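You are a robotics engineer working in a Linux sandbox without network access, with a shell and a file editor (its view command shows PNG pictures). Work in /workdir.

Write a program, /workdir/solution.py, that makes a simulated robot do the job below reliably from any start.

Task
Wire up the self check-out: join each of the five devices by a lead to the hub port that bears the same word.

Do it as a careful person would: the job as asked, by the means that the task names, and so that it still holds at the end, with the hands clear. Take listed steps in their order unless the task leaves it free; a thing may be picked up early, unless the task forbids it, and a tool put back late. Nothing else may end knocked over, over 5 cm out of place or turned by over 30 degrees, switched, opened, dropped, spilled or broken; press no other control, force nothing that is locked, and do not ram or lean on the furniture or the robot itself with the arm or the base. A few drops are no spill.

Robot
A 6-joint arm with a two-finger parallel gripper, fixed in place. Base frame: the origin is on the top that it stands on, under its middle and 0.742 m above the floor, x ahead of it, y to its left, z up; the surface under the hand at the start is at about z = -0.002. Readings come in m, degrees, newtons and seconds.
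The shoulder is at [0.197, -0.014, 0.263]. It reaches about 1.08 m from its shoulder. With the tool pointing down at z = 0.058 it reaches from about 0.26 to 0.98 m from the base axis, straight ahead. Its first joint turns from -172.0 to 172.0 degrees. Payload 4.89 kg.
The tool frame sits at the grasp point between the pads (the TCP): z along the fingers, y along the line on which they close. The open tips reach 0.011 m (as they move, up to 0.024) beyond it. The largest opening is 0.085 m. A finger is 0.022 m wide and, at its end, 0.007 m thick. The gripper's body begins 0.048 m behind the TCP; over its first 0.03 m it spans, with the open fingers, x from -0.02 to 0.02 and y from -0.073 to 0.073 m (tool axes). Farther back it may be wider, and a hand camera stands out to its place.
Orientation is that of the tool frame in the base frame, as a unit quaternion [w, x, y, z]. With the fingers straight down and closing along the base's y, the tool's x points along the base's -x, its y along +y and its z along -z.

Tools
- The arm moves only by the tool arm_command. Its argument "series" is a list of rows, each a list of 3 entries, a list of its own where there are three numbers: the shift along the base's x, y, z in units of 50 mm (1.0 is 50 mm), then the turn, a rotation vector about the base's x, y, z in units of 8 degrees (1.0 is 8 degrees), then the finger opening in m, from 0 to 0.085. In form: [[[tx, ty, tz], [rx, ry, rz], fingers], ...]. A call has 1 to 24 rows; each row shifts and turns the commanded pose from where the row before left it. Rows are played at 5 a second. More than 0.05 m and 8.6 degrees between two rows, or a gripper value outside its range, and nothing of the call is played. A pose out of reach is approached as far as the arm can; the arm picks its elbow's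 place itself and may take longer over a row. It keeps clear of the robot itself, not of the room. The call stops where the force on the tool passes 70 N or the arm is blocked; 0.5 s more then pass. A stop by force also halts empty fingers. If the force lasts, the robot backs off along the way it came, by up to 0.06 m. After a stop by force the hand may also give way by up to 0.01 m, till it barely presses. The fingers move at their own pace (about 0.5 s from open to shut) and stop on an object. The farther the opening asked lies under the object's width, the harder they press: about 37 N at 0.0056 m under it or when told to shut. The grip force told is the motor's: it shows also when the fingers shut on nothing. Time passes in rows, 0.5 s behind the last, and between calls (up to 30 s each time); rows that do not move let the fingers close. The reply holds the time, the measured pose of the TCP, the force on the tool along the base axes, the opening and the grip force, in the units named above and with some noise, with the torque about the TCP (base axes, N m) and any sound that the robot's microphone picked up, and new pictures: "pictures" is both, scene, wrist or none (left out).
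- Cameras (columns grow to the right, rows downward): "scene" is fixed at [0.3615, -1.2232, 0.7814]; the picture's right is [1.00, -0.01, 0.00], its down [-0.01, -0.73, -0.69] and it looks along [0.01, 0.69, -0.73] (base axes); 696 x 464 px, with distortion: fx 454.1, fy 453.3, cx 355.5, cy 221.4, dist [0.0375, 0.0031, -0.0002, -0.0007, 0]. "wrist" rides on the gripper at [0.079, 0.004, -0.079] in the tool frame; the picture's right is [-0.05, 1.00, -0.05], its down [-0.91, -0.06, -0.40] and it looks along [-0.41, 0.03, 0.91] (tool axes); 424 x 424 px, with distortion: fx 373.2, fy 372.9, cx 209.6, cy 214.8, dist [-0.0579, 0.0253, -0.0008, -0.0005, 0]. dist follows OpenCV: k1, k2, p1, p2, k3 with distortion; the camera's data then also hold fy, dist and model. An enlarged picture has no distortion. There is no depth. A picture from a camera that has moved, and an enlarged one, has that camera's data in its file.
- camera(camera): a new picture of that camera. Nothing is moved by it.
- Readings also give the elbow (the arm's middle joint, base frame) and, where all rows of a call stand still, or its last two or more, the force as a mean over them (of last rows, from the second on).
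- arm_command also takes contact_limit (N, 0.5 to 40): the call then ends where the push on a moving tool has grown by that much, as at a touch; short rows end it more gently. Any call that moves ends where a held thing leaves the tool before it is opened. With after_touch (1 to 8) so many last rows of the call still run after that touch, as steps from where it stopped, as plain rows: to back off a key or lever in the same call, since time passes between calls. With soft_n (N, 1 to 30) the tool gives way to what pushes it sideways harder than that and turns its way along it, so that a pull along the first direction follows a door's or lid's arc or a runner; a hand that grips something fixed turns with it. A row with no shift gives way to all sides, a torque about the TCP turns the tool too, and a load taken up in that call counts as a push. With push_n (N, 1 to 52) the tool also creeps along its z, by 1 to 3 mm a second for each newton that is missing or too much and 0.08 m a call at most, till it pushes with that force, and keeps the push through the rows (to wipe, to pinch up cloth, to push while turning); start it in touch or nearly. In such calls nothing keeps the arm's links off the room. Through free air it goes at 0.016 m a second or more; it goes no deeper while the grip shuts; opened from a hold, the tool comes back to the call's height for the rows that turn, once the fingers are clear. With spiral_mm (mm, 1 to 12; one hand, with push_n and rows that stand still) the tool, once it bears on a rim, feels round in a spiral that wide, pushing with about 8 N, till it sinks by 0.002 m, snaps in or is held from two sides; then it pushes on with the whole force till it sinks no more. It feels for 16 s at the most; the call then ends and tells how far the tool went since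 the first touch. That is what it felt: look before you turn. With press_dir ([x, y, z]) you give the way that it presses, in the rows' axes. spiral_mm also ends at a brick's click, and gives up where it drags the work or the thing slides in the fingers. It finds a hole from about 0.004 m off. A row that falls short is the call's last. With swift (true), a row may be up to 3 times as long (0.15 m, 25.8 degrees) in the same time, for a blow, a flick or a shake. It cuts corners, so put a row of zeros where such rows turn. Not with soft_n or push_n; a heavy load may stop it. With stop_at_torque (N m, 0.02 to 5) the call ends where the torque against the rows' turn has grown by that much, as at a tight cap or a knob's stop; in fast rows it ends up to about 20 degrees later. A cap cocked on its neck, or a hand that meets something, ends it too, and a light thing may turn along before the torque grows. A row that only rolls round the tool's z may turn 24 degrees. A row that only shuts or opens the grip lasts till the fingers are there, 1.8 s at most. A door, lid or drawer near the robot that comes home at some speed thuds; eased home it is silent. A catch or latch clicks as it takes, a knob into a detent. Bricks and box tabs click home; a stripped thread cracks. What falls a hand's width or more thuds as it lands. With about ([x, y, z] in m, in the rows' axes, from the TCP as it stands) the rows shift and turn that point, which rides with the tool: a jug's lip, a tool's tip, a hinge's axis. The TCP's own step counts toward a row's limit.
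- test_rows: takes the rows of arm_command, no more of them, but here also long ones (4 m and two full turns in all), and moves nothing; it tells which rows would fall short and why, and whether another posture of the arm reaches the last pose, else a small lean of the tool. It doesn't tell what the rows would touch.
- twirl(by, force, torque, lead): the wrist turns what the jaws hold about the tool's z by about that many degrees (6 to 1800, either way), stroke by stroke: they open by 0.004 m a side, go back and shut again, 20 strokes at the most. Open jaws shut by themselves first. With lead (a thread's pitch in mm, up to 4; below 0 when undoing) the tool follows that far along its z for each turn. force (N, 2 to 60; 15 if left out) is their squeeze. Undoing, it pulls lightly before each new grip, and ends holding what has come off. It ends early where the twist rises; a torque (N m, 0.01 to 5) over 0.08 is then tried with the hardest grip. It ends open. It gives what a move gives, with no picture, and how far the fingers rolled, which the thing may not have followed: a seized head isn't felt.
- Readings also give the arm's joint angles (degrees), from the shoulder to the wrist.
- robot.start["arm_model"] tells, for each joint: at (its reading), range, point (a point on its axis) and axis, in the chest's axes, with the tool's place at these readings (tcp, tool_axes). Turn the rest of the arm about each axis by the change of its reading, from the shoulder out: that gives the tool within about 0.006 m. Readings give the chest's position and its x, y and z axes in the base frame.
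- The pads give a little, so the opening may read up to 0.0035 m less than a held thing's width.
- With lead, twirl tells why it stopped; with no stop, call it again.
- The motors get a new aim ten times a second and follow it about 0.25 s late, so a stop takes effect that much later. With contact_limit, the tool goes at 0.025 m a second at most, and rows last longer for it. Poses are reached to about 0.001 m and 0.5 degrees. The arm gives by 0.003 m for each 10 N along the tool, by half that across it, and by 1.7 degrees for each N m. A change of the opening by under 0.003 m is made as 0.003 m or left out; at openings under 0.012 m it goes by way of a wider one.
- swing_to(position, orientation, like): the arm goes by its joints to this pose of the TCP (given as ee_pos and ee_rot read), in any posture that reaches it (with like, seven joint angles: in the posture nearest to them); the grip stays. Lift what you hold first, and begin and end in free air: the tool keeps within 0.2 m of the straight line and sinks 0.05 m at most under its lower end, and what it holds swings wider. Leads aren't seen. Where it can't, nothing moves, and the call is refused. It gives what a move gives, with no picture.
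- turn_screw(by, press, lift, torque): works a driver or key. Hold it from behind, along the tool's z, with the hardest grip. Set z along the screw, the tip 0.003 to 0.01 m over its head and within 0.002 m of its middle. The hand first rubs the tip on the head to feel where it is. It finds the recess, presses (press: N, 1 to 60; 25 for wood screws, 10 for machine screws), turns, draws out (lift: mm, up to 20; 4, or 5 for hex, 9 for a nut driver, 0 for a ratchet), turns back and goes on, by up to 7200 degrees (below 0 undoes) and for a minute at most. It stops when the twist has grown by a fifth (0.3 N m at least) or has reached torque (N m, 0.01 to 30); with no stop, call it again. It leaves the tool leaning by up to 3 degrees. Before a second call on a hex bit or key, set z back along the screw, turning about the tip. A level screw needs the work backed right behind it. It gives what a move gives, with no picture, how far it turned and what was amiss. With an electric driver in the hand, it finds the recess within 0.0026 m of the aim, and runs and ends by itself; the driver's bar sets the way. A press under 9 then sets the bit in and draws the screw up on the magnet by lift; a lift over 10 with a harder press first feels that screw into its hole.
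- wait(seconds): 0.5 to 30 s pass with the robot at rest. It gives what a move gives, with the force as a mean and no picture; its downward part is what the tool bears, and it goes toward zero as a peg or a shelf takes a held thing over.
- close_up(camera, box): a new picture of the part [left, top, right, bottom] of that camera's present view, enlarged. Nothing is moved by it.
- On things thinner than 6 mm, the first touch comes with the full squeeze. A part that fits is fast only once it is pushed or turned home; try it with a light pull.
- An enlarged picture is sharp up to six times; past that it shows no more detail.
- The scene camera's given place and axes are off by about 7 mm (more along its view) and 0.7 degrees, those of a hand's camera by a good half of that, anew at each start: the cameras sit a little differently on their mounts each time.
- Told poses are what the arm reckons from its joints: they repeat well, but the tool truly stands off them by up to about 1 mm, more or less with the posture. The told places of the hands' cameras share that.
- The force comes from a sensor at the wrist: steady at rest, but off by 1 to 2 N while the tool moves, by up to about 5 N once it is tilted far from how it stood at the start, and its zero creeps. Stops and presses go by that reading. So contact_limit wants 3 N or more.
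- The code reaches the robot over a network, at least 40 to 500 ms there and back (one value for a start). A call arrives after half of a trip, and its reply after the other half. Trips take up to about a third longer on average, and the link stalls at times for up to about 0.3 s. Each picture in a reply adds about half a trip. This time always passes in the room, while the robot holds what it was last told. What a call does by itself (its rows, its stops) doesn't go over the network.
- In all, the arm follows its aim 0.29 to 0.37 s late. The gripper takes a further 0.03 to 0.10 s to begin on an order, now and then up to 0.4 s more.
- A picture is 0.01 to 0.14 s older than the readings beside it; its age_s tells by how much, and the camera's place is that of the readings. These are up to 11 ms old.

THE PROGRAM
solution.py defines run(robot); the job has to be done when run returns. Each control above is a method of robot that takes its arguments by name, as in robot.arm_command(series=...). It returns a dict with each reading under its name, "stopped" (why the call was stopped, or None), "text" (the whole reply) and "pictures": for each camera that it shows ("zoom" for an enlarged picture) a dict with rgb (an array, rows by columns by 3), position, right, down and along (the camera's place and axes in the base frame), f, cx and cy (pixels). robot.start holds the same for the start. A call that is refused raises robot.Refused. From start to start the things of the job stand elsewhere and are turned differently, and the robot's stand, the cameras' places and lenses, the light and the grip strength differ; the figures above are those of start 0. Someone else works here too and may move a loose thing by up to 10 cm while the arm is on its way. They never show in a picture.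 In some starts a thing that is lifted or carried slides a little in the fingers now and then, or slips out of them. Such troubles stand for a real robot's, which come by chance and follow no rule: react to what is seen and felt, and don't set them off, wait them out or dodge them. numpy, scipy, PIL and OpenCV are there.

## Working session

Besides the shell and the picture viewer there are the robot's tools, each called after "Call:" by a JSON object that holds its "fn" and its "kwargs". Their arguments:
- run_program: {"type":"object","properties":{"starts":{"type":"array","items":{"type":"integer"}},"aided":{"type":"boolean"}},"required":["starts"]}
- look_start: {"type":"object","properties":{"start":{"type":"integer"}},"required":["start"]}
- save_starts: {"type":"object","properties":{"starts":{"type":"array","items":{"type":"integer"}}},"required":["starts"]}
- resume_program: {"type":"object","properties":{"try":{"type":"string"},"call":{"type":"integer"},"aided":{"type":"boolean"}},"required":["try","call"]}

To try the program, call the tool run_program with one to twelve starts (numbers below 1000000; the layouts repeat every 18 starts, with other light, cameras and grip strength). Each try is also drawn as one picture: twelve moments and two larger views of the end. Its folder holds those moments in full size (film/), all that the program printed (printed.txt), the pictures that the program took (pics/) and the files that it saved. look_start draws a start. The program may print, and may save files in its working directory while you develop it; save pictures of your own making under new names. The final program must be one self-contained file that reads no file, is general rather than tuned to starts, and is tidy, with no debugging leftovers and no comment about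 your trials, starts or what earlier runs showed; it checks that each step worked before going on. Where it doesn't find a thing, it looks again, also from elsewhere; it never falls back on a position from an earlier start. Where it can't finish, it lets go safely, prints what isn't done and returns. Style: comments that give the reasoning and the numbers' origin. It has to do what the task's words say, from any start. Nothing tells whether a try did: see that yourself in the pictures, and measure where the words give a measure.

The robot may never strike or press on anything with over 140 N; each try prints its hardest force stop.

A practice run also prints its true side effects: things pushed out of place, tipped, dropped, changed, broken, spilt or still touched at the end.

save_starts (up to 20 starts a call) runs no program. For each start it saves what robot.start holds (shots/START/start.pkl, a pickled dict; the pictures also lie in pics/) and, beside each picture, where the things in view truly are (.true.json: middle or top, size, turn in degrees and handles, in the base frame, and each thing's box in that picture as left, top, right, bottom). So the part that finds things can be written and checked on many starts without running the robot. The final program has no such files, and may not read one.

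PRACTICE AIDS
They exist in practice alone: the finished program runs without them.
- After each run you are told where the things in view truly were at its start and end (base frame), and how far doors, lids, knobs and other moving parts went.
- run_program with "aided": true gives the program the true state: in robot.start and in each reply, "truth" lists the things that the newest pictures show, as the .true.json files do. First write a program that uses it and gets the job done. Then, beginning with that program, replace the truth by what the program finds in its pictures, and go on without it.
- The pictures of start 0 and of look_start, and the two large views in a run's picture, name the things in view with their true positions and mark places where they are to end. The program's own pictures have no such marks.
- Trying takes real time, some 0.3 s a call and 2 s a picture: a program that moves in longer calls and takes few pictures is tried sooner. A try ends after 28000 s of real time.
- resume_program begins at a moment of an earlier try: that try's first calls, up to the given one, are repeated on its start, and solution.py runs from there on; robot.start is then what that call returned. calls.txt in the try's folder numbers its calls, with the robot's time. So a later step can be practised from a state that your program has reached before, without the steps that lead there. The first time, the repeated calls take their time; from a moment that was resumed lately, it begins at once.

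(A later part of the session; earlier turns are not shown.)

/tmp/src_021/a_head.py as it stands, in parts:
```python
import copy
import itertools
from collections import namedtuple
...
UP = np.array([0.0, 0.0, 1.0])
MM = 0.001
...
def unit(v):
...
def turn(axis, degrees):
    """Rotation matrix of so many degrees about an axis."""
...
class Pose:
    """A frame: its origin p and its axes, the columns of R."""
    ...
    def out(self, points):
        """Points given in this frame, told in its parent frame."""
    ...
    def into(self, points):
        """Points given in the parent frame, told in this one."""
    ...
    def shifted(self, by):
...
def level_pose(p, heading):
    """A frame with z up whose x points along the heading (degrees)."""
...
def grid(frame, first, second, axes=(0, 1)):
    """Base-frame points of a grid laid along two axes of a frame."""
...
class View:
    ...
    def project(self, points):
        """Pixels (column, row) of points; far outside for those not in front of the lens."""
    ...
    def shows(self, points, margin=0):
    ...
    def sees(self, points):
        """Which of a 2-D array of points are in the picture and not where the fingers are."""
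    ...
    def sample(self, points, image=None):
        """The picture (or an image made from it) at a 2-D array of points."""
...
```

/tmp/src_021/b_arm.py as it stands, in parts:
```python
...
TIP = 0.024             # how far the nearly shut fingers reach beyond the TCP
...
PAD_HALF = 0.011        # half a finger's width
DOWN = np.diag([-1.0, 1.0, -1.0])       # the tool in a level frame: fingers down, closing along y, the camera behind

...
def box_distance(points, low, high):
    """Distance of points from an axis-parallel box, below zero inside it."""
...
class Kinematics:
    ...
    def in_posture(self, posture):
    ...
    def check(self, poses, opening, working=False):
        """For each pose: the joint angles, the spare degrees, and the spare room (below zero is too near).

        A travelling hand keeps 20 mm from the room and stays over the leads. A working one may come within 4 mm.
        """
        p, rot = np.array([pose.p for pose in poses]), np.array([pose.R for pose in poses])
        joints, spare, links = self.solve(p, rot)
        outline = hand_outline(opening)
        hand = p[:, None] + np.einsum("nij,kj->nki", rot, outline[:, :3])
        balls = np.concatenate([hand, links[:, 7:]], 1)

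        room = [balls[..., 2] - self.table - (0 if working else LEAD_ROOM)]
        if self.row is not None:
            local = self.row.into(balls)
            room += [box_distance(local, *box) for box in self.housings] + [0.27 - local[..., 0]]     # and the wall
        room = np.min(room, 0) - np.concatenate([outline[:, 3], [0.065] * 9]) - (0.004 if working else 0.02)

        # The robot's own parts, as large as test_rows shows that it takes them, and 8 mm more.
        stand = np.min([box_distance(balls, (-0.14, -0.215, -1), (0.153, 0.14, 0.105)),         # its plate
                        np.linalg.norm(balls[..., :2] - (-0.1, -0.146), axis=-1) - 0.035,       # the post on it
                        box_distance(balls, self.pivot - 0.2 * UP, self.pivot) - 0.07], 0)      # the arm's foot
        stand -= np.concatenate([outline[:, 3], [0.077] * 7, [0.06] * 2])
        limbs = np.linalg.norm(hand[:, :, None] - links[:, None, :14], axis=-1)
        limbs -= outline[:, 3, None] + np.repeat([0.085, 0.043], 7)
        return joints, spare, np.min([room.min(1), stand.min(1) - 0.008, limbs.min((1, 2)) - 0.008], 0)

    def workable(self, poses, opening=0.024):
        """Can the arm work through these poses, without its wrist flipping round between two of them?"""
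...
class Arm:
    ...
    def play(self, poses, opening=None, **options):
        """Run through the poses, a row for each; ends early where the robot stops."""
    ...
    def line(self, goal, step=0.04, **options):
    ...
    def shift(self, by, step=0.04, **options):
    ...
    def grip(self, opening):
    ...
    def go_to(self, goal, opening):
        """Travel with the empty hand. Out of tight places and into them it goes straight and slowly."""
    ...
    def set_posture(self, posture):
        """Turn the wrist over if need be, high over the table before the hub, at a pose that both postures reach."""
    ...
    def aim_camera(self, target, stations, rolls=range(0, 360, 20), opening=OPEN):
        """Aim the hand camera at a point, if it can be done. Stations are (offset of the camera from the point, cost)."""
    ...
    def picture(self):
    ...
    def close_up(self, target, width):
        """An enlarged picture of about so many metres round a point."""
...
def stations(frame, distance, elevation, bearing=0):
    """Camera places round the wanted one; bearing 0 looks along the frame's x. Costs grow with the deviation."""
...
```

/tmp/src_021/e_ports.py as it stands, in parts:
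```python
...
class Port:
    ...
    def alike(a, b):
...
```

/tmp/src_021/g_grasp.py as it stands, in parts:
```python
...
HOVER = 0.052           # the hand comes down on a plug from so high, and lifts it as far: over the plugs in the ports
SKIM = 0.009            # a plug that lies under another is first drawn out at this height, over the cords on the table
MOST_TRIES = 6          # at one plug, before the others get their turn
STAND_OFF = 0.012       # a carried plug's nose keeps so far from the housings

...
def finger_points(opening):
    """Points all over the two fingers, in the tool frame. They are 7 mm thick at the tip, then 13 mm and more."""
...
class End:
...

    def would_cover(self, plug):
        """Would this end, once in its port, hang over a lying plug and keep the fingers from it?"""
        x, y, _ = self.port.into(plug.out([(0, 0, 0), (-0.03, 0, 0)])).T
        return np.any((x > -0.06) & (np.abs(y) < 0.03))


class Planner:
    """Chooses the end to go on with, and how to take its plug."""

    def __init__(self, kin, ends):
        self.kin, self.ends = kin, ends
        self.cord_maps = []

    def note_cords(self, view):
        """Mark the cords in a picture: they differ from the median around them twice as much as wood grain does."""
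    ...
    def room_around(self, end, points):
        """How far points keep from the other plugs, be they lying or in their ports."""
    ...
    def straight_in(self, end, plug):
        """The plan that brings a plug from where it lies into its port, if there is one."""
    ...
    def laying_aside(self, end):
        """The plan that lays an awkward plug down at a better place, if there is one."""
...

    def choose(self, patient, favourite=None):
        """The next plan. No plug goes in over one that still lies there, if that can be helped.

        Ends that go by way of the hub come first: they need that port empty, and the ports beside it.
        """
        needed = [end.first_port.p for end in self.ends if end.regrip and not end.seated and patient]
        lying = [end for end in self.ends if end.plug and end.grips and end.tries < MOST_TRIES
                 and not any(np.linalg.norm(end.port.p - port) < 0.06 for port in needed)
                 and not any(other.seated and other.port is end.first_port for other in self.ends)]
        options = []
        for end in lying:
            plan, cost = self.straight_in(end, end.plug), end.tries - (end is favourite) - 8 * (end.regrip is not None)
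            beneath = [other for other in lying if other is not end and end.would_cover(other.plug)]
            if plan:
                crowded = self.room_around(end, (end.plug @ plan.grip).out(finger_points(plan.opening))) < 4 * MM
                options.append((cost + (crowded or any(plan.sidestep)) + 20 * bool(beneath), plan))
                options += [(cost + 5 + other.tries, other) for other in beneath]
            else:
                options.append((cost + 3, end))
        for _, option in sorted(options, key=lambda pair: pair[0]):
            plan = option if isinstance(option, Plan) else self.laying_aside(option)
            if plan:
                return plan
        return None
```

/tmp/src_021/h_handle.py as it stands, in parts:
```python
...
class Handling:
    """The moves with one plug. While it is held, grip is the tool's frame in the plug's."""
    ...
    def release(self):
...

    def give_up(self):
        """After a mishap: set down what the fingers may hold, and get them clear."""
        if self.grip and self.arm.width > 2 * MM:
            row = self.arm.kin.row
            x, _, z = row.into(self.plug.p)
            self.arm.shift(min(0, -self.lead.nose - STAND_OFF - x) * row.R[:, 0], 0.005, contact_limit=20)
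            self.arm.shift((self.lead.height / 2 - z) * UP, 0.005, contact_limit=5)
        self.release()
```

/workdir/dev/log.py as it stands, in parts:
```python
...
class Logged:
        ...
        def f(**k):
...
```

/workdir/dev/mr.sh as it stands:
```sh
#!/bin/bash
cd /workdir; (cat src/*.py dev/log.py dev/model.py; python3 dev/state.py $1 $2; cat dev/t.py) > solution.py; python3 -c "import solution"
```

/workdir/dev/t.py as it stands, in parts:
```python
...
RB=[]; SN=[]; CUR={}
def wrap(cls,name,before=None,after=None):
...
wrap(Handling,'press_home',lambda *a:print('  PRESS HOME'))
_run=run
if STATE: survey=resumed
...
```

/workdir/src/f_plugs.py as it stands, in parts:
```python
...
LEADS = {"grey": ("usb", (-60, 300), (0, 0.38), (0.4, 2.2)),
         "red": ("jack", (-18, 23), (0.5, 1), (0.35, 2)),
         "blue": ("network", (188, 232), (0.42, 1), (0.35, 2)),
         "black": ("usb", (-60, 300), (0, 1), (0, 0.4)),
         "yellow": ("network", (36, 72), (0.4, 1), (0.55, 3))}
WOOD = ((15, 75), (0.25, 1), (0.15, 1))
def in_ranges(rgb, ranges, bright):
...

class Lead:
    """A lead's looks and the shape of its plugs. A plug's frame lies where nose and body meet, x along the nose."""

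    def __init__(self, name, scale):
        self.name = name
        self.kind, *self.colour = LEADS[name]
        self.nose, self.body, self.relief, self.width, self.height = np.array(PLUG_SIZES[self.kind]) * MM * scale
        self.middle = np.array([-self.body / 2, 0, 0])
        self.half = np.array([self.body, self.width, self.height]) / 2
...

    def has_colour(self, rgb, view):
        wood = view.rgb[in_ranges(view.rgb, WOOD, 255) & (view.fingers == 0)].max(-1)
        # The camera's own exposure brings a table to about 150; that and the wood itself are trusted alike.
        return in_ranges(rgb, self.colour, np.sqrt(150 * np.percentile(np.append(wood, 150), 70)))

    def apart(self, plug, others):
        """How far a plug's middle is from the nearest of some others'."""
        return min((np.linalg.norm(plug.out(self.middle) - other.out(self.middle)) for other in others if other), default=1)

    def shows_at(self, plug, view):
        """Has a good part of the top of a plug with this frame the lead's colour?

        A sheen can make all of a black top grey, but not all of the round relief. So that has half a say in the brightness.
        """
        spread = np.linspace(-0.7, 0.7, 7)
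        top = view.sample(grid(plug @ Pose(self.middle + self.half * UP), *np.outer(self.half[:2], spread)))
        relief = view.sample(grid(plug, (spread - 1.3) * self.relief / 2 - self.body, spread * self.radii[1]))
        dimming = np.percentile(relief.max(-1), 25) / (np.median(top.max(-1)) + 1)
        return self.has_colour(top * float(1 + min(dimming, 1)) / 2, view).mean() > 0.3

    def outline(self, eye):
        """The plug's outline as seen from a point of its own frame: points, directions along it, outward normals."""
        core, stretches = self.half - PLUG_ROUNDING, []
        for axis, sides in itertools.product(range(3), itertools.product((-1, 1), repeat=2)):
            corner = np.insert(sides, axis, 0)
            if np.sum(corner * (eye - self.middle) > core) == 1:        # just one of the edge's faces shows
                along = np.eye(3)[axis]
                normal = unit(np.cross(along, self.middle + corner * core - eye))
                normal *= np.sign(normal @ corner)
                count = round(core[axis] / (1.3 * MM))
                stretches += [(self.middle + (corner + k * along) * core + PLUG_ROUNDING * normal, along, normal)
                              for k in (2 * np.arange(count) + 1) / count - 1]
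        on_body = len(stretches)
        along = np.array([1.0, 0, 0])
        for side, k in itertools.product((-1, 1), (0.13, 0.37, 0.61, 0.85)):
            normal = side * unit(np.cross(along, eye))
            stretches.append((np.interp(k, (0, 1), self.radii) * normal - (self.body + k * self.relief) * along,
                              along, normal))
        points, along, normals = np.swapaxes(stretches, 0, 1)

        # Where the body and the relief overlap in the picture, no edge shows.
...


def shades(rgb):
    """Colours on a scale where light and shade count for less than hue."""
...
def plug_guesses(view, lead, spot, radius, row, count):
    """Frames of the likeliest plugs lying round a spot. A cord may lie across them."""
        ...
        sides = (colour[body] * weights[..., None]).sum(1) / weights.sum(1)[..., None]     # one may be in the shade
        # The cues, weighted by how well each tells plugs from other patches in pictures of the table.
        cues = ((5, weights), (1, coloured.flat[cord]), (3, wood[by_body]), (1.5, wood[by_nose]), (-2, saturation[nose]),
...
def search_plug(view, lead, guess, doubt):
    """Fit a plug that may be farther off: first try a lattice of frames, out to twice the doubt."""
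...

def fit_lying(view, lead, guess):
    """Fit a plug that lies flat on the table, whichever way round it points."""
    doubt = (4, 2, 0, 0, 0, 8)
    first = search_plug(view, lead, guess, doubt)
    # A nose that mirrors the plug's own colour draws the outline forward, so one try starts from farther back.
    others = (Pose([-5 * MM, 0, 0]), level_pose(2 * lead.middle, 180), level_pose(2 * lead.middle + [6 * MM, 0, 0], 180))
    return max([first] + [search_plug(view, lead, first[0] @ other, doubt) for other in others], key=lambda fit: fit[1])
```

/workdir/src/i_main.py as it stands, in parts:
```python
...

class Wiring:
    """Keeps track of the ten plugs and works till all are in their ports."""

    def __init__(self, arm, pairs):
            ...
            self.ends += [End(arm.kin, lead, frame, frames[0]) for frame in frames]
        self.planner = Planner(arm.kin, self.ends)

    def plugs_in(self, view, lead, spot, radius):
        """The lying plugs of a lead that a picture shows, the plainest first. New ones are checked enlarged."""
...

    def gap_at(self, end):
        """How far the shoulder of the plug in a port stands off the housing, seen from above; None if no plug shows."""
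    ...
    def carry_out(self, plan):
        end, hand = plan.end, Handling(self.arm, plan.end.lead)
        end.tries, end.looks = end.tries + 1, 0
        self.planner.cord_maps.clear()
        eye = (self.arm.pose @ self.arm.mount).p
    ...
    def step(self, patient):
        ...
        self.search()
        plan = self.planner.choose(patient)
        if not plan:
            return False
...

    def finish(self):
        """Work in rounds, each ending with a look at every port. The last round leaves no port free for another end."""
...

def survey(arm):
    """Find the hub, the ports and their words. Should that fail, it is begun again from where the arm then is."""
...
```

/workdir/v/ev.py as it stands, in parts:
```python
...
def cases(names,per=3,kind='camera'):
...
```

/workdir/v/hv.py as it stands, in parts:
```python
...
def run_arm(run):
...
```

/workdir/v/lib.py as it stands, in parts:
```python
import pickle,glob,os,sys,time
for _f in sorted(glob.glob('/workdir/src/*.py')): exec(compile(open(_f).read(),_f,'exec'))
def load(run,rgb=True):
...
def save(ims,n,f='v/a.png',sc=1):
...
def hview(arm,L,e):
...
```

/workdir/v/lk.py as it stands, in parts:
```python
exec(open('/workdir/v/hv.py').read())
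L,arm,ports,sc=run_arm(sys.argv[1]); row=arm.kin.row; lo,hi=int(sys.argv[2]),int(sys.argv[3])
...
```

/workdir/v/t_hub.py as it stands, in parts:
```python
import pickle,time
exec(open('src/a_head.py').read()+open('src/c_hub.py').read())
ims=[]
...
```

View /workdir/v/a.png

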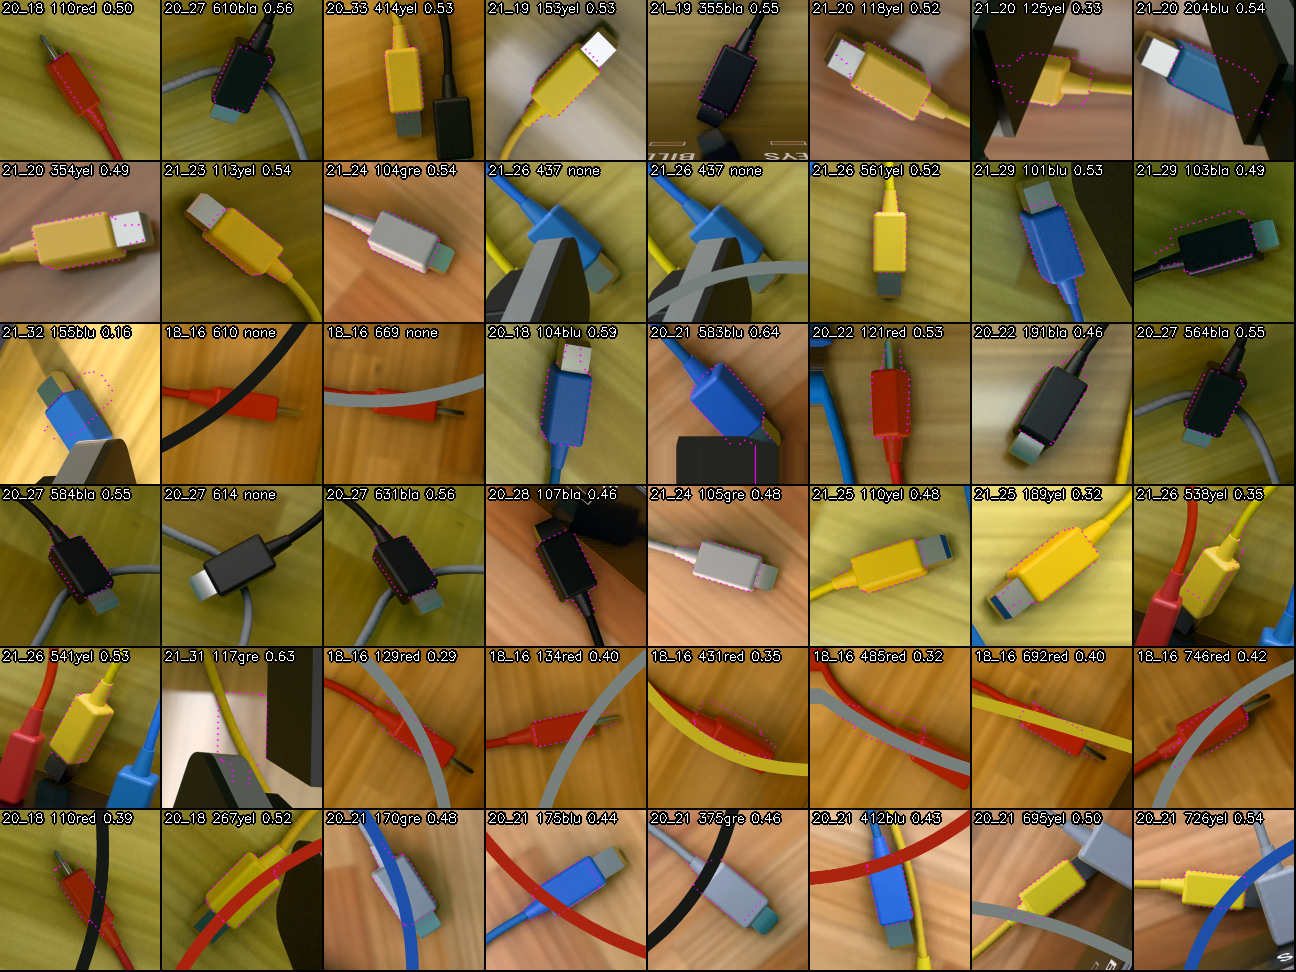

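```bash
cd /workdir && export OMP_NUM_THREADS=1 OPENBLAS_NUM_THREADS=1; python3 v/lk.py 021_start30 0 700 | cut -c1-220; grep -v '^\.\.\.' runs/021_start30/printed.txt | grep '==' ; cat v/s14.py; cat > v/wl.py <<'E'
# wide looks only
exec(open('/workdir/v/hv.py').read())
L,arm,ports,sc=run_arm(sys.argv[1]); row=arm.kin.row; lo,hi=int(sys.argv[2]),int(sys.argv[3]); ims=[]
for e in L:
    if 'pic' in e and e['name']=='camera' and lo<=e['call']<=hi and 'wrist' in e['out']['pictures']:
        v=hview(arm,L,e); r=v.pose.R[:,2]; y=row.into(v.pose.p+r*(row.p[2]-v.pose.p[2])/r[2])[1]
        pl=grid(row,np.arange(0.04,-0.3,-MM),np.arange(y+0.2,y-0.2,-MM)[:400]); im=(v.sample(pl)*v.shows(pl)[...,None]).astype(np.uint8)
        cv2.putText(im,'%d y=%.0f'%(e['call'],y*1000),(5,20),0,0.7,(255,255,255),2); ims.append(im)
save(ims,4,sc=0.8)
E
python3 v/wl.py 021_start30 290 520
```

```text
135 state gre:- gre:- red:- red:- blu:- blu:- bla:- bla:- yel:- yel:-
142 look gre[-85,98,-3] gre[-108,219,4] red:- red:- blu[-23,-16,21] blu:- bla[-147,59,0] bla:- yel[-66,54,26] yel:-
147 look gre[-85,98,-3] gre[-108,219,4] red[-54,-105,8] red[-88,-238,-22] blu[-22,-17,21] blu[-54,-241,29] bla[-147,59,0] bla:- yel[-66,53,26] yel:-
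150 look gre[-85,98,-3] gre[-109,220,3] red[-54,-105,8] red[-88,-238,-22] blu[-22,-17,21] blu[-54,-241,29] bla[-147,59,0] bla[-175,333,5] yel[-66,53,26] yel:-
153 look gre[-85,98,-3] gre[-109,220,3] red[-54,-105,8] red[-88,-238,-22] blu[-22,-17,21] blu[-54,-241,29] bla[-147,59,0] bla[-175,333,5] yel[-66,53,26] yel[-126,-423,-23]
184 state gre:in gre[-109,220,4] red[-54,-105,8] red[-88,-238,-22] blu[-23,-16,20] blu[-54,-241,29] bla[-147,59,1] bla[-175,333,5] yel[-67,54,26] yel[-126,-423,-23]
216 state gre:in gre:in red[-54,-105,8] red[-88,-238,-22] blu[-23,-16,20] blu[-54,-241,29] bla[-147,59,1] bla[-175,333,5] yel[-67,54,26] yel[-126,-423,-23]
252 state gre:in gre:in red:in red[-88,-238,-22] blu[-23,-16,22] blu[-55,-241,30] bla[-147,59,1] bla[-175,333,5] yel[-67,54,26] yel[-126,-423,-23]
292 state gre:in gre:in red:in red:in blu[-23,-16,22] blu[-54,-241,29] bla[-147,59,1] bla[-175,333,5] yel[-67,54,26] yel[-126,-423,-23]
327 state gre:in gre:in red:in red:in blu:in blu[-54,-241,29] bla[-146,58,0] bla[-175,333,5] yel[-66,53,27] yel[-126,-423,-23]
365 state gre:in gre:in red:in red:in blu:in blu:in bla[-146,58,0] bla[-175,333,5] yel[-66,53,27] yel[-126,-423,-23]
397 state gre:in gre:in red:in red:in blu:in blu:in bla:in bla[-175,333,5] yel[-67,54,26] yel[-126,-423,-23]
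433 state gre:in gre:in red:in red:in blu:in blu:in bla:in bla[-175,333,5] yel[-67,54,26] yel:in
469 state gre:in gre:in red:in red:in blu:in blu:in bla:in bla[-175,333,5] yel:in yel:in
472 look gre:in gre:in red:in red:in blu:in blu:in bla:in bla[-186,339,86] yel:in yel:in
475 state gre:in gre:in red:in red:in blu:in blu:in bla:in bla[-187,340,86] yel:in yel:in
== [156] 2 grey (25, 0) o3 post 1  at [-85.   7.  -3.] 
== [187] 1 grey (25, 0) o3 post 1  at [-100.   17.   43.] 
== [219] 6 red (25, 0) o3 post 1  at [-55.  -4.   9.] 
== [256] 7 red (25, 0) o3 post 1  at [-83. -31. -52.] 
== [296] 5 blue (25, 0) o3 post 1  at [-22.  36.  21.] 
== [330] 8 blue (25, 0) o3 post 1  at [-54.  64.  28.] 
== [369] 3 black (25, 0) o3 post 1  at [-146.   15.   -0.] 
== [400] 9 yellow (30, 0) o3 post 1  at [-125.    2.  -23.] 
== [436] 4 yellow (25, 0) o3 post 1 ss (0, 0.012) at [-66.  58.  27.] 
exec(open('v/lib.py').read())
from multiprocessing import Pool
PORT={'grey':(1,2),'black':(0,3),'yellow':(4,9),'blue':(5,8),'red':(6,7)}
def gname(lead,G):
    for c in SQUARE_GRIPS+ROUGH_GRIPS:
        g=side_grip(lead,*c)
        if np.allclose(g.p,G.p) and np.allclose(g.R,G.R): return c
def one(i):
    L,arm,ports,sc,T=world(i); row=arm.kin.row; kin=arm.kin; ends=[]; t0=time.time()
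    for n in LEADS:
        lead=Lead(n,sc); P=sorted([tpl(arm,t,lead) for t in T if t['name'].startswith(n)],key=lambda P:-row.into(P.p)[1])
        hub=[ports[k][1] for k in PORT[n] if 2<=k<=6][0]
        for p,k in zip(P,PORT[n]):
            e=End(kin,lead,ports[k][1],hub); e.plug=p; e.k=k; ends.append(e)
    pl=Planner(kin,ends); out='%d: '%i; worst=0
    while True:
        t=time.time(); plan=pl.choose(True); worst=max(worst,time.time()-t)
        if not plan: break
        e=plan.end; c=gname(e.lead,plan.grip); more=round((plan.opening-e.lead.width)*1000)
        out+='%d'%e.k+('i' if plan.posture<0 else '')+('' if c==(25,0) else str(c).replace(' ',''))+('' if more<5 else 'o%d'%more)
        if any(plan.sidestep): out+='S'
        if plan.resting_place: e.plug=plan.resting_place; e.tries+=0.5; out+='->%s%d '%((e.port.into(e.plug.p)[:2]*1000).round(),heading_of(row.R.T@e.plug.R[:,0]))
        else: e.plug=None; e.seated=True; out+='F ' if e.regrip else ' '
    return out+' LEFT %s t %.1f/%.1f'%([e.k for e in ends if not e.seated],worst,time.time()-t0)
with Pool(2) as p:
    for o in p.map(one,range(18)): print(o)
```

View /workdir/v/a.png

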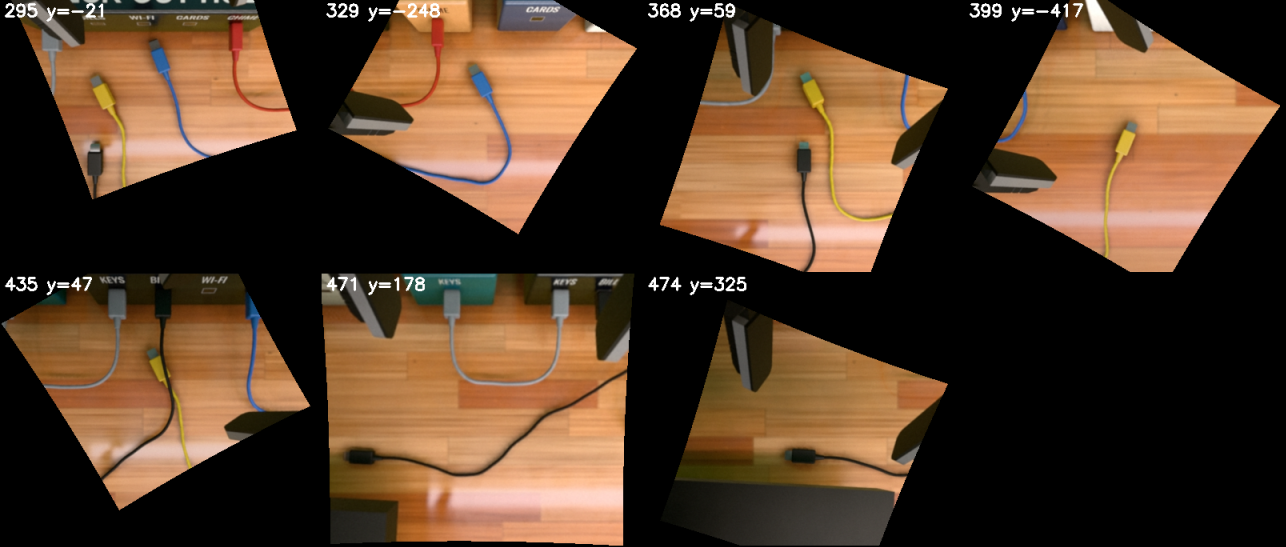

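```bash
cd /workdir && export OMP_NUM_THREADS=1 OPENBLAS_NUM_THREADS=1; python3 - <<'E'
def sub(f,a,b):
    s=open(f).read(); assert s.count(a)==1,(f,a,s.count(a)); open(f,'w').write(s.replace(a,b))
def cut(f,a,b,new):
    s=open(f).read(); i=s.index(a); j=s.index(b,i) if b else len(s); open(f,'w').write(s[:i]+new+s[j:])
F='src/f_plugs.py'
cut(F,"def fit_lying",None,'''def fit_lying(view, lead, guess):
    """Fit a plug that lies flat on the table, whichever way round it points: the relief has the lead's colour."""
    def merit(fit):
        return fit[1] + 0.2 * lead.has_colour(lead.relief_in(view, fit[0]), view).mean()
    doubt = (4, 2, 0, 0, 0, 8)
    first = search_plug(view, lead, guess, doubt)
    # A nose that mirrors the plug's own colour draws the outline forward, so one try starts from farther back.
    others = (Pose([-5 * MM, 0, 0]), level_pose(2 * lead.middle, 180), level_pose(2 * lead.middle + [6 * MM, 0, 0], 180))
    return max([first] + [search_plug(view, lead, first[0] @ other, doubt) for other in others], key=merit)


def cord_behind(view, lead, plug):
    """Frames a centimetre apart along the cord of a lying plug, as far as it shows. Their x points to the plug."""
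    def plainness(frame):
        strip = grid(frame, np.arange(-18, -2) * MM, np.array([-6, -1, 0, 1, 6]) * MM)
        rgb = view.sample(strip)
        contrast = np.linalg.norm(shades(rgb[:, 1:4, None]) - shades(rgb[:, None, ::4]), axis=-1).min((1, 2))
        return np.mean(contrast * (lead.has_colour(rgb, view) & view.sees(strip))[:, 2])
    frames = [plug @ Pose([-lead.body - lead.relief, 0, lead.radii[1] - lead.height / 2])]
    least = plainness(frames[0]) / 3
    while len(frames) < 30:
        best = max((frames[-1] @ level_pose([0, y * MM, 0], bend) for y in (-1, 0, 1) for bend in range(-36, 37, 6)), key=plainness)
        if plainness(best) <= least:
            break
        frames.append(best @ Pose([-0.01, 0, 0]))
    return frames
''')
cut(F,"    def has_colour","    def apart",'''    def has_colour(self, rgb, view):
        return in_ranges(rgb, self.colour, table_brightness(view))

''')
sub(F,"class Lead:",'''@functools.lru_cache(maxsize=2)
def table_brightness(view):
    """The camera's own exposure brings a table to about 150; that and the wood in the picture are trusted alike."""
    wood = view.rgb[in_ranges(view.rgb, WOOD, 255) & (view.fingers == 0)].max(-1)
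    return np.sqrt(150 * np.percentile(np.append(wood, 150), 70))


class Lead:''')
sub('src/a_head.py',"import itertools","import functools\nimport itertools")
cut(F,"    def shows_at","    def outline",'''    def relief_in(self, view, plug):
        """The colours that a picture has on the strain relief of a plug with this frame."""
        return view.sample(grid(plug, -self.body - np.linspace(0.3, 1, 7) * self.relief, np.linspace(-1.8, 1.8, 7) * MM))

    def shows_at(self, plug, view):
        """Has a good part of the top of a plug with this frame the lead's colour?

        A sheen can turn all of a black top grey, but not all of the round relief. So that has half a say in the brightness.
        """
        top = view.sample(grid(plug @ Pose(self.middle + self.half * UP), *np.outer(self.half[:2], np.linspace(-0.7, 0.7, 7))))
        dimming = np.percentile(self.relief_in(view, plug).max(-1), 25) / (np.median(top.max(-1)) + 1)
        return self.has_colour(top * float(1 + min(dimming, 1)) / 2, view).mean() > 0.3

''')

B='src/b_arm.py'
sub(B,"DOWN = np.diag","PLATE = ((-0.14, -0.215, -1), (0.153, 0.14, 0.105))      # corners of the block that the robot stands on\nDOWN = np.diag")
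sub(B,"box_distance(balls, (-0.14, -0.215, -1), (0.153, 0.14, 0.105)),         # its plate","box_distance(balls, *PLATE),")
sub(B,"# the post on it","# the post on the plate")

G='src/g_grasp.py'
cut(G,"    def would_cover","class Planner",'''    def would_cover(self, plug, reach=0.06):
        """Would this end, once in its port, hang over a lying plug? It is stiff for 0.06 m; then the cord sags to the table."""
        x, y, _ = self.port.into(plug.out([(0, 0, 0), (-0.03, 0, 0)])).T
        return np.any((x > -reach) & (np.abs(y) < 0.03))


''')
cut(G,"    def choose",None,'''    def cord_pull(self, end, cord):
        """A posture and tool poses that pinch a cord and draw it along the way it lies, till the plug is past the pinch."""
        for near, lean, skew, posture in itertools.product(range(2, len(cord) - 3), (0, 20, -20), (0, 180), (1, -1)):
            rot = turn(UP, skew) @ turn((0, 1, 0), -lean) @ DOWN
            pinch = cord[near] @ Pose((PAD_HALF * abs(rot[2, 0]) - end.lead.radii[1]) * UP - TIP * rot[:, 2], rot)
            way = [pinch] + [pinch.shifted(frame.p - cord[near].p + SKIM * UP) for frame in cord[near:2 * near + 5]]
            fingers = np.vstack([pose.out(finger_points(CORD_OPENING)) for pose in way])
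            if (self.room_around(end, fingers) > 0
                    and self.kin.in_posture(posture).workable([pinch.shifted(HOVER * UP)] + way[1:], CORD_OPENING)):
                return posture, way
        return None

    def at_hand(self, patient):
        """The ends whose turn it may be. Those that go by way of the hub need that port empty, and the ports beside it."""
        needed = [end.first_port.p for end in self.ends if end.regrip and not end.seated and patient]
        return [end for end in self.ends if end.plug and end.grips and end.tries < MOST_TRIES
                and not any(np.linalg.norm(end.port.p - port) < 0.06 for port in needed)
                and not any(other.seated and other.port is end.first_port for other in self.ends)]

    def choose(self, patient, favourite=None):
        """The next plan: the one of least cost, where a failed try costs 1.

        No plug goes in over one that still lies there, nor its cord, if that can be helped. Ends that go by way of
        the hub come first, then plugs near the robot's plate, which a tug on their cord could turn out of reach.
        """
        lying, options = self.at_hand(patient), []
        for end in lying:
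            plan = self.straight_in(end, end.plug)
            cost = end.tries - (end is favourite) - 8 * bool(end.regrip) - 4 * (box_distance(end.plug.p, *PLATE) < 0.12)
            beneath, under_cord, by_cord = ([other for other in lying if other is not end and end.would_cover(other.plug, reach)]
                                            for reach in (0.06, 0.11, 0.17))
            if plan:
                crowded = self.room_around(end, (end.plug @ plan.grip).out(finger_points(plan.opening))) < 4 * MM
                hindrance = 20 * bool(beneath) + 2.5 * bool(under_cord) + 1.5 * bool(by_cord)
                options.append((cost + (crowded or any(plan.sidestep)) + hindrance, plan))
                options += [(cost + 5 + other.tries, other) for other in beneath]
            else:
                options.append((cost + 3, end))
        for _, option in sorted(options, key=lambda pair: pair[0]):
            plan = option if isinstance(option, Plan) else self.laying_aside(option)
            if plan:
                return plan
        return None
''')
sub(G,"STAND_OFF = 0.012 ","CORD_OPENING = 0.016    # leaves 5 mm on each side of a cord\nSTAND_OFF = 0.012 ")

H='src/h_handle.py'
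sub(H,"    def give_up(self):",'''    def pull_cord(self, way):
        arm = self.arm
        arm.go_to(way[0].shifted(HOVER * UP), CORD_OPENING)
        arm.line(way[0].shifted(0.014 * UP), 0.015)
        if arm.line(way[0], 0.003, contact_limit=4)["stopped"]:
            arm.shift(0.5 * MM * UP)
        arm.grip(0)
        arm.play(way[1:], contact_limit=7)
        self.release()

    def give_up(self):''')

M='src/i_main.py'
cut(M,"    def plugs_in","    def gap_at",'''    def confirmed(self, lead, guess, known):
        """Check a guess in an enlarged picture. Gives the plug's frame, or None.

        Cords and wood fit the outline by 0.45 at most. A known plug that has not moved may be half hidden and fit worse.
        """
        spot = guess.out(lead.middle)
        view = self.arm.close_up(spot, 0.088)
        in_ports = np.reshape([end.port.out(lead.middle) for end in self.ends if end.lead is lead and end.seated], (-1, 3))
        fits = [fit_lying(view, lead, start) for start in [guess] + plug_guesses(view, lead, spot, 0.016, self.row, 2)]
        for plug, quality in sorted(fits, key=lambda fit: -merit(view, lead, *fit)):
            sight = unit(plug.out(lead.middle) - view.pose.p)
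            if (quality > (0.33 if lead.apart(plug, known) < 2 * MM else 0.47) and lead.shows_at(plug, view)
                    and view.sees(plug.out([[(0, 0, 0), (-lead.body - lead.relief / 2, 0, 0)]])).all()
                    and np.all(np.linalg.norm(np.cross(in_ports - view.pose.p, sight), axis=1) > 0.015)):
                return plug
        return None

    def plugs_in(self, view, lead, spot, radius):
        """The lying plugs of a lead that a picture shows. New ones, and any at the spot, are checked enlarged."""
        ends, found = [end for end in self.ends if end.lead is lead and not end.seated], []
        known = [end.plug for end in ends if end.plug]
        fits = [fit_lying(view, lead, guess) for guess in plug_guesses(view, lead, spot, radius, self.row, 6)]
        guesses = [plug for plug, quality in sorted(fits, key=lambda fit: -fit[1]) if quality > 0.57]
        for plug in guesses + [plug for plug in known if np.linalg.norm(plug.p - spot) < 0.03]:
            if len(found) == len(ends) or lead.apart(plug, found) < 0.012:
                continue
            if lead.apart(plug, known) > 2 * MM or np.linalg.norm(plug.p - spot) < 0.03:
                plug = self.confirmed(lead, plug, known)
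            if plug and lead.apart(plug, found) > 0.012:
                found.append(plug)
        return found

    def look_at(self, spot, distance, elevation=85, bearing=0):
        """Look at a part of the table and bring what is known of the lying plugs up to date. Gives the picture."""
        self.arm.set_posture(1)
        if not self.arm.aim_camera(spot, stations(self.row, distance, elevation, bearing)):
            return None
        view = self.arm.picture()
        self.planner.note_cords(view)
        for lead in self.leads:
            ends = [end for end in self.ends if end.lead is lead and not end.seated]
            if not ends:
                continue
            plugs = self.plugs_in(view, lead, spot, 0.6 * distance)
            plugs += [end.plug for end in ends
                      if end.plug and np.linalg.norm(end.plug.p - spot) > 0.03 and lead.apart(end.plug, plugs) > 0.02]
            plugs = plugs[:len(ends)]
            for end in ends:
                end.plug = None
            apart = [[np.sum((end.port.p - plug.p) ** 2) for plug in plugs] for end in ends]
            for a, b in zip(*optimize.linear_sum_assignment(apart)):        # this way no lead crosses itself
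                ends[a].plug = plugs[b]
        return view

    def draw_out(self, end):
        """Draw a plug that could not be taken where it lies some way by its cord."""
        self.look_at(end.plug.out(end.lead.middle), 0.24)
        for bearing in (0, 180):
            view = end.plug and self.look_at(end.plug.out([-0.12, 0, 0]), 0.33, 75, bearing)
            pull = view and end.plug and self.planner.cord_pull(end, cord_behind(view, end.lead, end.plug))
            if pull:
                self.arm.set_posture(pull[0])
                Handling(self.arm, end.lead).pull_cord(pull[1])
                return

''')
cut(M,"    def finish","def survey",'''    def work_round(self, patient):
        """Plug in what can be plugged in, then look at every port."""
        for end in self.ends:
            end.tries = end.looks = 0
        for end in self.planner.at_hand(patient):       # left over from the last round
            attempt(self.draw_out, end)
        for _ in range(4 * len(self.ends)):
            if attempt(self.step, patient) is False:
                break
        for end in sorted(self.ends, key=lambda end: self.row.into(end.port.p)[1]):
            attempt(self.inspect, end)

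    def finish(self):
        """Work in rounds till all is done. The last round leaves no port free for another end."""
        for patient in (True, True, True, False):
            self.work_round(patient)
            if all(end.seated for end in self.ends):
                return


''')
sub(M,"class Wiring:",'''def attempt(action, *arguments):
    """A part of the job that fails is reported, and the rest goes on."""
    try:
        return action(*arguments)
    except Trouble as trouble:
        print(trouble)
        return None


class Wiring:''')
sub(M,'''        self.look_at(end.plug.out(end.lead.middle), 0.24)
        for bearing''','''        for bearing''')
sub(F,'''    """Fit a plug that lies flat on the table, whichever way round it points: the relief has the lead's colour."""
    def merit(fit):
        return fit[1] + 0.2 * lead.has_colour(lead.relief_in(view, fit[0]), view).mean()
''','''    """Fit a plug that lies flat on the table, whichever way round it points."""
''')
sub(F,'''    return max([first] + [search_plug(view, lead, first[0] @ other, doubt) for other in others], key=merit)''','''    fits = [first] + [search_plug(view, lead, first[0] @ other, doubt) for other in others]
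    return max(fits, key=lambda fit: merit(view, lead, *fit))''')
sub(F,"def fit_lying",'''def merit(view, lead, plug, quality):
    """Ranks fits. One that is the wrong way round has its relief on the metal nose, which lacks the lead's colour."""
    return quality + 0.2 * lead.has_colour(lead.relief_in(view, plug), view).mean()


def fit_lying''')
E
cat > v/ed.py <<'E'
def sub(f,a,b):
    s=open(f).read(); assert s.count(a)==1,(f,a,s.count(a)); open(f,'w').write(s.replace(a,b))
def cut(f,a,b,new):
    s=open(f).read(); i=s.index(a); j=s.index(b,i) if b else len(s); open(f,'w').write(s[:i]+new+s[j:])
A,B,C,Dd,E,F,G,H,M=['/workdir/src/'+n+'.py' for n in 'a_head b_arm c_hub d_cal e_ports f_plugs g_grasp h_handle i_main'.split()]
E
python3 v/s14.py
cat > v/t8.py <<'E'
exec(open('/workdir/v/ev.py').read().split("if __name__")[0])
ims=[]
for n in LEADS:
  for k,(d,v,lead,row,spot,rad,p,al,rng) in enumerate(cases([n],1)):
    if k>=6: break
    im=v.rgb.astype(np.uint8).copy()
    for p in al:
        p=fit_lying(v,lead,p)[0]
        for u in v.project([f.p for f in cord_behind(v,lead,p)]): cv2.circle(im,tuple(u.round().astype(int)),3,(255,0,255),-1)
    ims.append(im)
save(ims,6,sc=0.5)
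E
python3 v/t8.py
```

```text
0: 9(35,0,0,-15)o13->[-100.   62.]0 9F 1 6 7 5 8 0(10,0) 4 3 2  LEFT [] t 5.3/5.9
1: 1 6 7 5 8 0(10,0) 3 2 4(10,0) 9(0,0,-8,0)o6->[-70.  58.]-25 9(30,0)  LEFT [] t 2.7/3.4
2: 9(-5,0,0,0)->[-70.  68.]25 1 6 7 5 8(20,0) 0(40,0) 3 2 4 9(0,10)  LEFT [] t 1.2/1.9
3: 9(-5,0,0,0)->[-99.  52.]25 9(5,0)F 1 6 7 5 8 0 4 3 2  LEFT [] t 2.4/3.1
4: 0F 9(-10,0,0,15)o13->[-130.   30.]-25 1 2 7 5 6 9 4 3 8(25,0,-15,-15)o9->[-41.  20.]0 8  LEFT [] t 1.4/3.4
5: 9(-10,0,0,0)->[-70.  22.]24 1 6 7 3 2 9(10,0) 8(0,0)->[-101.  -30.]24 8(5,6) 0(0,0,8,15)o13->[-40. -53.]0 0 4(20,0,-8,0)o6->[-70. -14.]0 5 4  LEFT [] t 2.7/12.9
6: 9(20,0)F 1 5 6 8 7 0 3 4 2  LEFT [] t 0.1/0.6
7: 9(0,10) 1 2 6 7 8 3 4 5 0(10,0,15,0)o6->[-40. -75.]25 0(40,0)  LEFT [] t 2.5/6.5
8: 9(40,0,0,-15)o13->[-100.  -24.]-24 9(30,0)F 1 7 8 0(0,10) 3 2 5 4 6  LEFT [] t 3.6/7.2
9: 1(20,0) 2(30,6) 7 8 3 4 5 6 9 0i(0,0)->[ -70. -211.]25 0i(5,6)  LEFT [] t 1.8/2.4
10: 7 5 6 8 0 4 9(15,0) 3(30,12,-15,-15)o6->[-40.   2.]0 2 1 3  LEFT [] t 2.0/2.8
11: 1(15,0) 0(-5,0,0,0)->[-70. -72.]-25 6 7 8 4 5 9(35,0) 0(0,10) 3(-5,0,0,0)->[-70.   5.]0 2 3  LEFT [] t 1.5/6.8
12: 1(10,0) 0(-25,0,8,-15)o13->[-70. -79.]-25 2 6 7 5 8 4 3 9(30,0) 0i(10,0)  LEFT [] t 3.5/5.7
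13: 1 2 7 5 8 0 3 4 6(5,0,15,0)o6->[-40. -16.]-24 6 9(0,0,-8,0)o6->[-39.  23.]25 9i(5,3)  LEFT [] t 1.5/3.5
14: 9F 0(-30,0,0,0)->[-100.  -79.]25 0i(15,0) 1 2 6 7 5 8 3 4  LEFT [] t 1.8/2.4
15: 9F 0(-25,0,-8,0)o6->[-40.  72.]0 1 2(20,0) 5 6 7 8 0i(0,10) 4 3  LEFT [] t 2.9/6.8
16: 1 2 6 7 5 8 0 4 3 9(15,0)  LEFT [] t 0.1/0.6
17: 9(-10,0,0,0)->[-69. 115.]25 1 7 0(40,0) 3 2 4 5 6 9 8(20,0)  LEFT [] t 1.5/2.1
```

View /workdir/v/a.png

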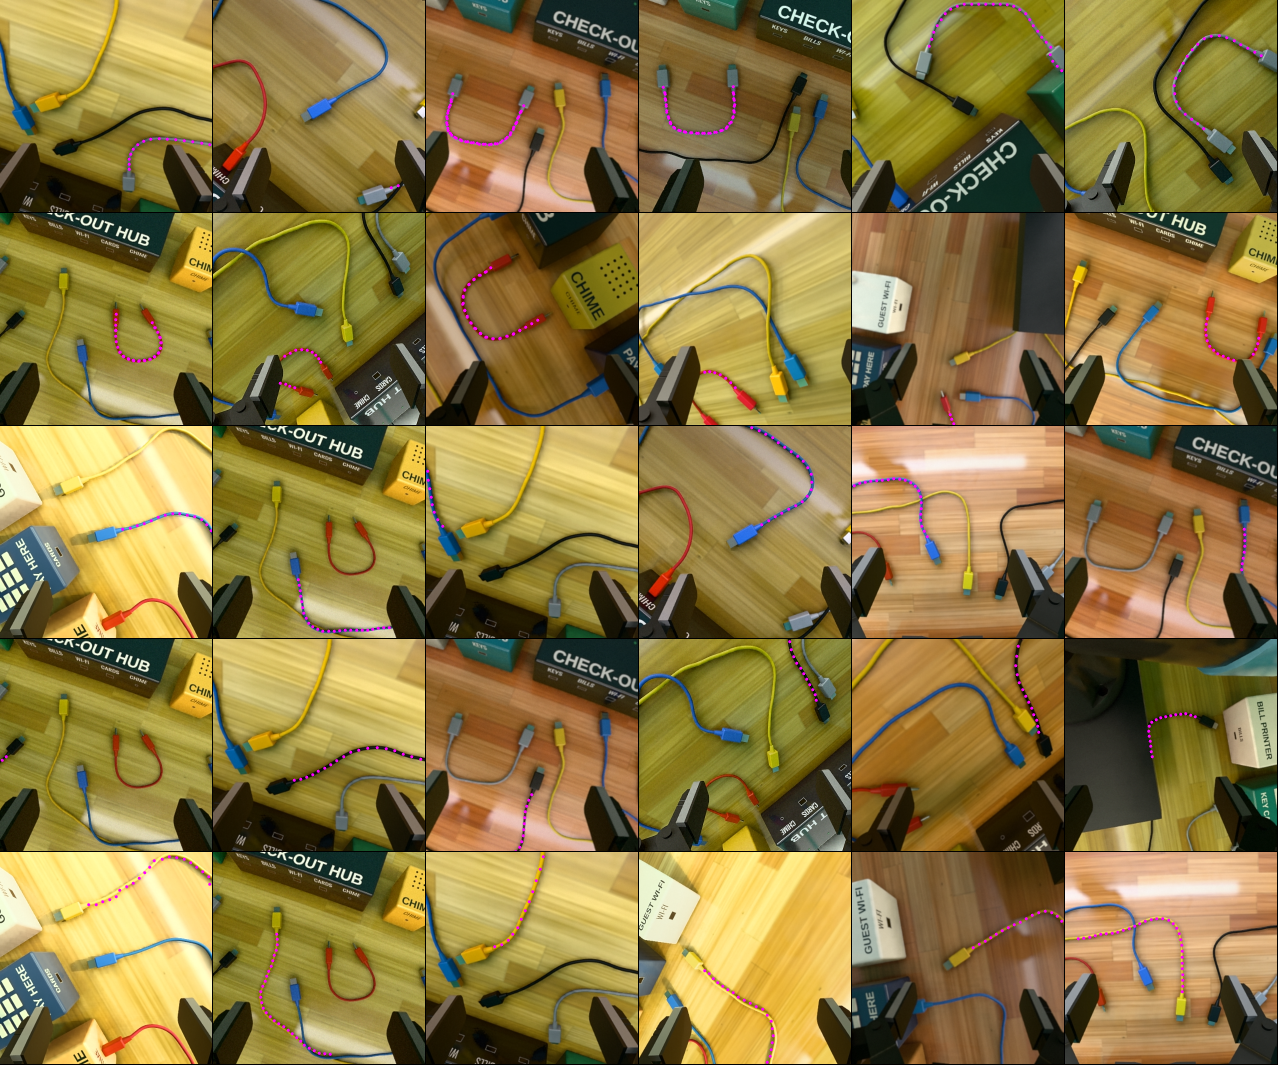

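```bash
cd /workdir && export OMP_NUM_THREADS=1 OPENBLAS_NUM_THREADS=1; python3 - <<'E'
exec(open('v/ed.py').read())
sub(G,"cost = end.tries - (end is favourite) - 8 * bool(end.regrip) - 4 * (box_distance(end.plug.p, *PLATE) < 0.12)",
"""urgency = (end is favourite) / 2 + 8 * bool(end.regrip) + 4 * (box_distance(end.plug.p, *PLATE) < 0.12)
            cost = len(end.failed_grips) - urgency""")
sub(M,"        plan = self.planner.choose(patient)\n","        plan = self.planner.choose(patient, self.last_handled)\n")
sub(M,"        self.planner = Planner(arm.kin, self.ends)\n","        self.planner = Planner(arm.kin, self.ends)\n        self.last_handled = None\n")
sub(M,"        end.tries, end.looks = end.tries + 1, 0\n","        end.tries, end.looks, self.last_handled = end.tries + 1, 0, end\n")
sub('/workdir/dev/t.py',"_run=run","wrap(Handling,'pull_cord',lambda h,way:print('  PULL CORD',h.lead.name,RB[0].n,h.arm.kin.row.into([way[0].p,way[-1].p]).ravel()*1000))\n_run=run")
E
cat dev/state.py; dev/mr.sh 021_start30 475
```

```text
import sys,pickle
L=pickle.load(open(f'/workdir/runs/{sys.argv[1]}/log.pkl','rb'))
S=[e for e in L if e['name']=='mark' and e['tag']=='state']
if len(sys.argv)>2: S=[e for e in S if e['call']<=int(sys.argv[2])]
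print('state at call',S[-1]['call'],file=sys.stderr)
print('STATE =',S[-1]['data']['state'])state at call 475
```

Call:
{"fn": "resume_program", "kwargs": {"try": "021_start30", "call": 475, "aided": true}}

```text
start 30: the program ran to its end; ended at 872 s after 134 calls; force stops 0; side effects: none; picture: runs/022_start30/film.png
truly, at the start (base frame, m): grey lead middle [0.201, -0.317, -0.001]; grey plug middle [0.281, -0.37, 0.001], turned -90.0 degrees; grey plug middle [0.251, -0.252, 0.001], turned -83.0 degrees; black lead middle [0.083, -0.293, -0.001]; black plug middle [0.222, -0.414, 0.001], turned -87.0 degrees; black plug middle [0.179, -0.143, 0.001], turned -83.0 degrees; yellow lead middle [0.172, -0.664, -0.001]; yellow plug middle [0.306, -0.42, 0.002], turned -60.0 degrees; yellow plug middle [0.271, -0.888, 0.002], turned -110.0 degrees; blue lead middle [0.248, -0.639, -0.001]; blue plug middle [0.352, -0.487, 0.002], turned -66.0 degrees; blue plug middle [0.335, -0.715, 0.002], turned -58.0 degrees; red lead middle [0.256, -0.632, -0.001]; red plug middle [0.326, -0.573, 0.002], turned -78.0 degrees; red plug middle [0.299, -0.702, 0.002], turned -109.0 degrees
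truly, at the end (base frame, m): grey lead middle [0.298, -0.316, 0.032]; grey plug middle [0.366, -0.373, 0.036], turned -87.0 degrees; grey plug middle [0.359, -0.254, 0.037], turned -87.0 degrees; black lead middle [0.302, -0.314, 0.024]; black plug middle [0.368, -0.422, 0.035], turned -84.0 degrees; black plug middle [0.352, -0.114, 0.035], turned -87.0 degrees; yellow lead middle [0.245, -0.685, 0.007]; yellow plug middle [0.373, -0.468, 0.037], turned -87.0 degrees; yellow plug middle [0.396, -0.888, 0.036], turned -87.0 degrees; blue lead middle [0.285, -0.648, 0.013]; blue plug middle [0.376, -0.516, 0.036], turned -87.0 degrees; blue plug middle [0.39, -0.77, 0.036], turned -87.0 degrees; red lead middle [0.322, -0.618, 0.032]; red plug middle [0.379, -0.565, 0.036], turned -87.0 degrees; red plug middle [0.384, -0.666, 0.037], turned -87.0 degrees
.......................................................................................................................................................................................................................................................................................................................................................................................................................................................................................................................................................................................................................................................................................................................................................................................................................................................................................................................................................................................................................................................................................................................................................................................................................................................................................................................................................................................................................................................................................................................................................................................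............................................................................................................................................................................................................................................................................................................................................................................................................................................................................................................................................................................................................................................................................................................................................................................................................................................................................................................................................................................................................
```

```bash
cd /workdir && grep -v '^\.\.\.' runs/022_start30/printed.txt | cut -c1-200; python3 v/wl.py 022_start30 0 200
```

```text
  PULL CORD black 5 [-202.9  233.9   26.3 -188.6  143.7   35.3]
  gap 9 0.0 T [-0.3 -0.3 -0.8] y-0 t90
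  gap 8 -1.2 T [-0.7 -0.3 -0.8] y-0 t91
  gap 7 0.0 T [-0.6 -0.1  0.2] y-0 t90
  gap 6 -0.6 T [-1.1 -0.7 -0.3] y-0 t90
  gap 5 -1.2 T [-0.4  0.1 -0.8] y-0 t91
  gap 4 0.2 T [-0.9  0.2  0.4] y-0 t89
  gap 3 -0.1 T [-1.4 -1.6 -1.7] y5 t93
  gap 2 -0.2 T [-0.7 -0.5 -0.8] y-0 t91
  gap 1 0.5 T [-1.4 -0.3  0.5] y-0 t88
  gap 0 None T [-171.4 -113.2  -35.1] y55 t90
  PULL CORD black 46 [-215.3  195.4   26.3 -254.8  150.3   35.3]
== [62] 0 black (0, 0) o3 post 1  at [-214. -146.   51.] -> [-130. -146.   25.]
  took [-0.1  0.1 -0.   0.2 -0.2  0.1] w 17.7/17.4 gf 31.2 moved [ 0.  -0.2  0.   0.2]
== [77] 0 black (0, 10) o3 post 1  at [-130. -144.   25.] 
  took [-0.1  1.1  0.2  0.2 -0.1  0. ] w 17.2/17.4 gf 31.0 moved [-0.1 -0.3  0.  -0. ]
  hand [ 0.  -0.5 -0.  -0.  -0.   0. ] q 0.72 w 17.2 T [-0.5 -1.1  0. ] y-0 t90
  push  -7.2:4(2,8) -6.7:4 -6.0:5(-1,-7) -4.9:7(-1,-9) -4.6:12 -4.4:17 -3.6:22 -1.2:15 -0.5:19* -0.1:21 | yz [ 0.7 -2.2]
  gap 9 -0.3 T [-0.3 -0.3 -0.8] y-0 t90
  gap 8 -1.6 T [-0.7 -0.3 -0.8] y-0 t91
  gap 7 -0.3 T [-0.6 -0.1  0.2] y-0 t90
  gap 6 1.1 T [-1.1 -0.7 -0.3] y-0 t90
  gap 5 -1.3 T [-0.4  0.1 -0.8] y-0 t91
  gap 4 0.4 T [-0.9  0.2  0.4] y-0 t90
  gap 3 0.1 T [-1.4 -1.6 -1.7] y3 t93
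  gap 2 -0.0 T [-0.7 -0.5 -0.8] y-0 t91
  gap 1 1.0 T [-1.4 -0.3  0.5] y-0 t88
  gap 0 0.3 T [-1.1 -0.2 -1.1] y-0 t94
All five leads are plugged in at both ends.
```

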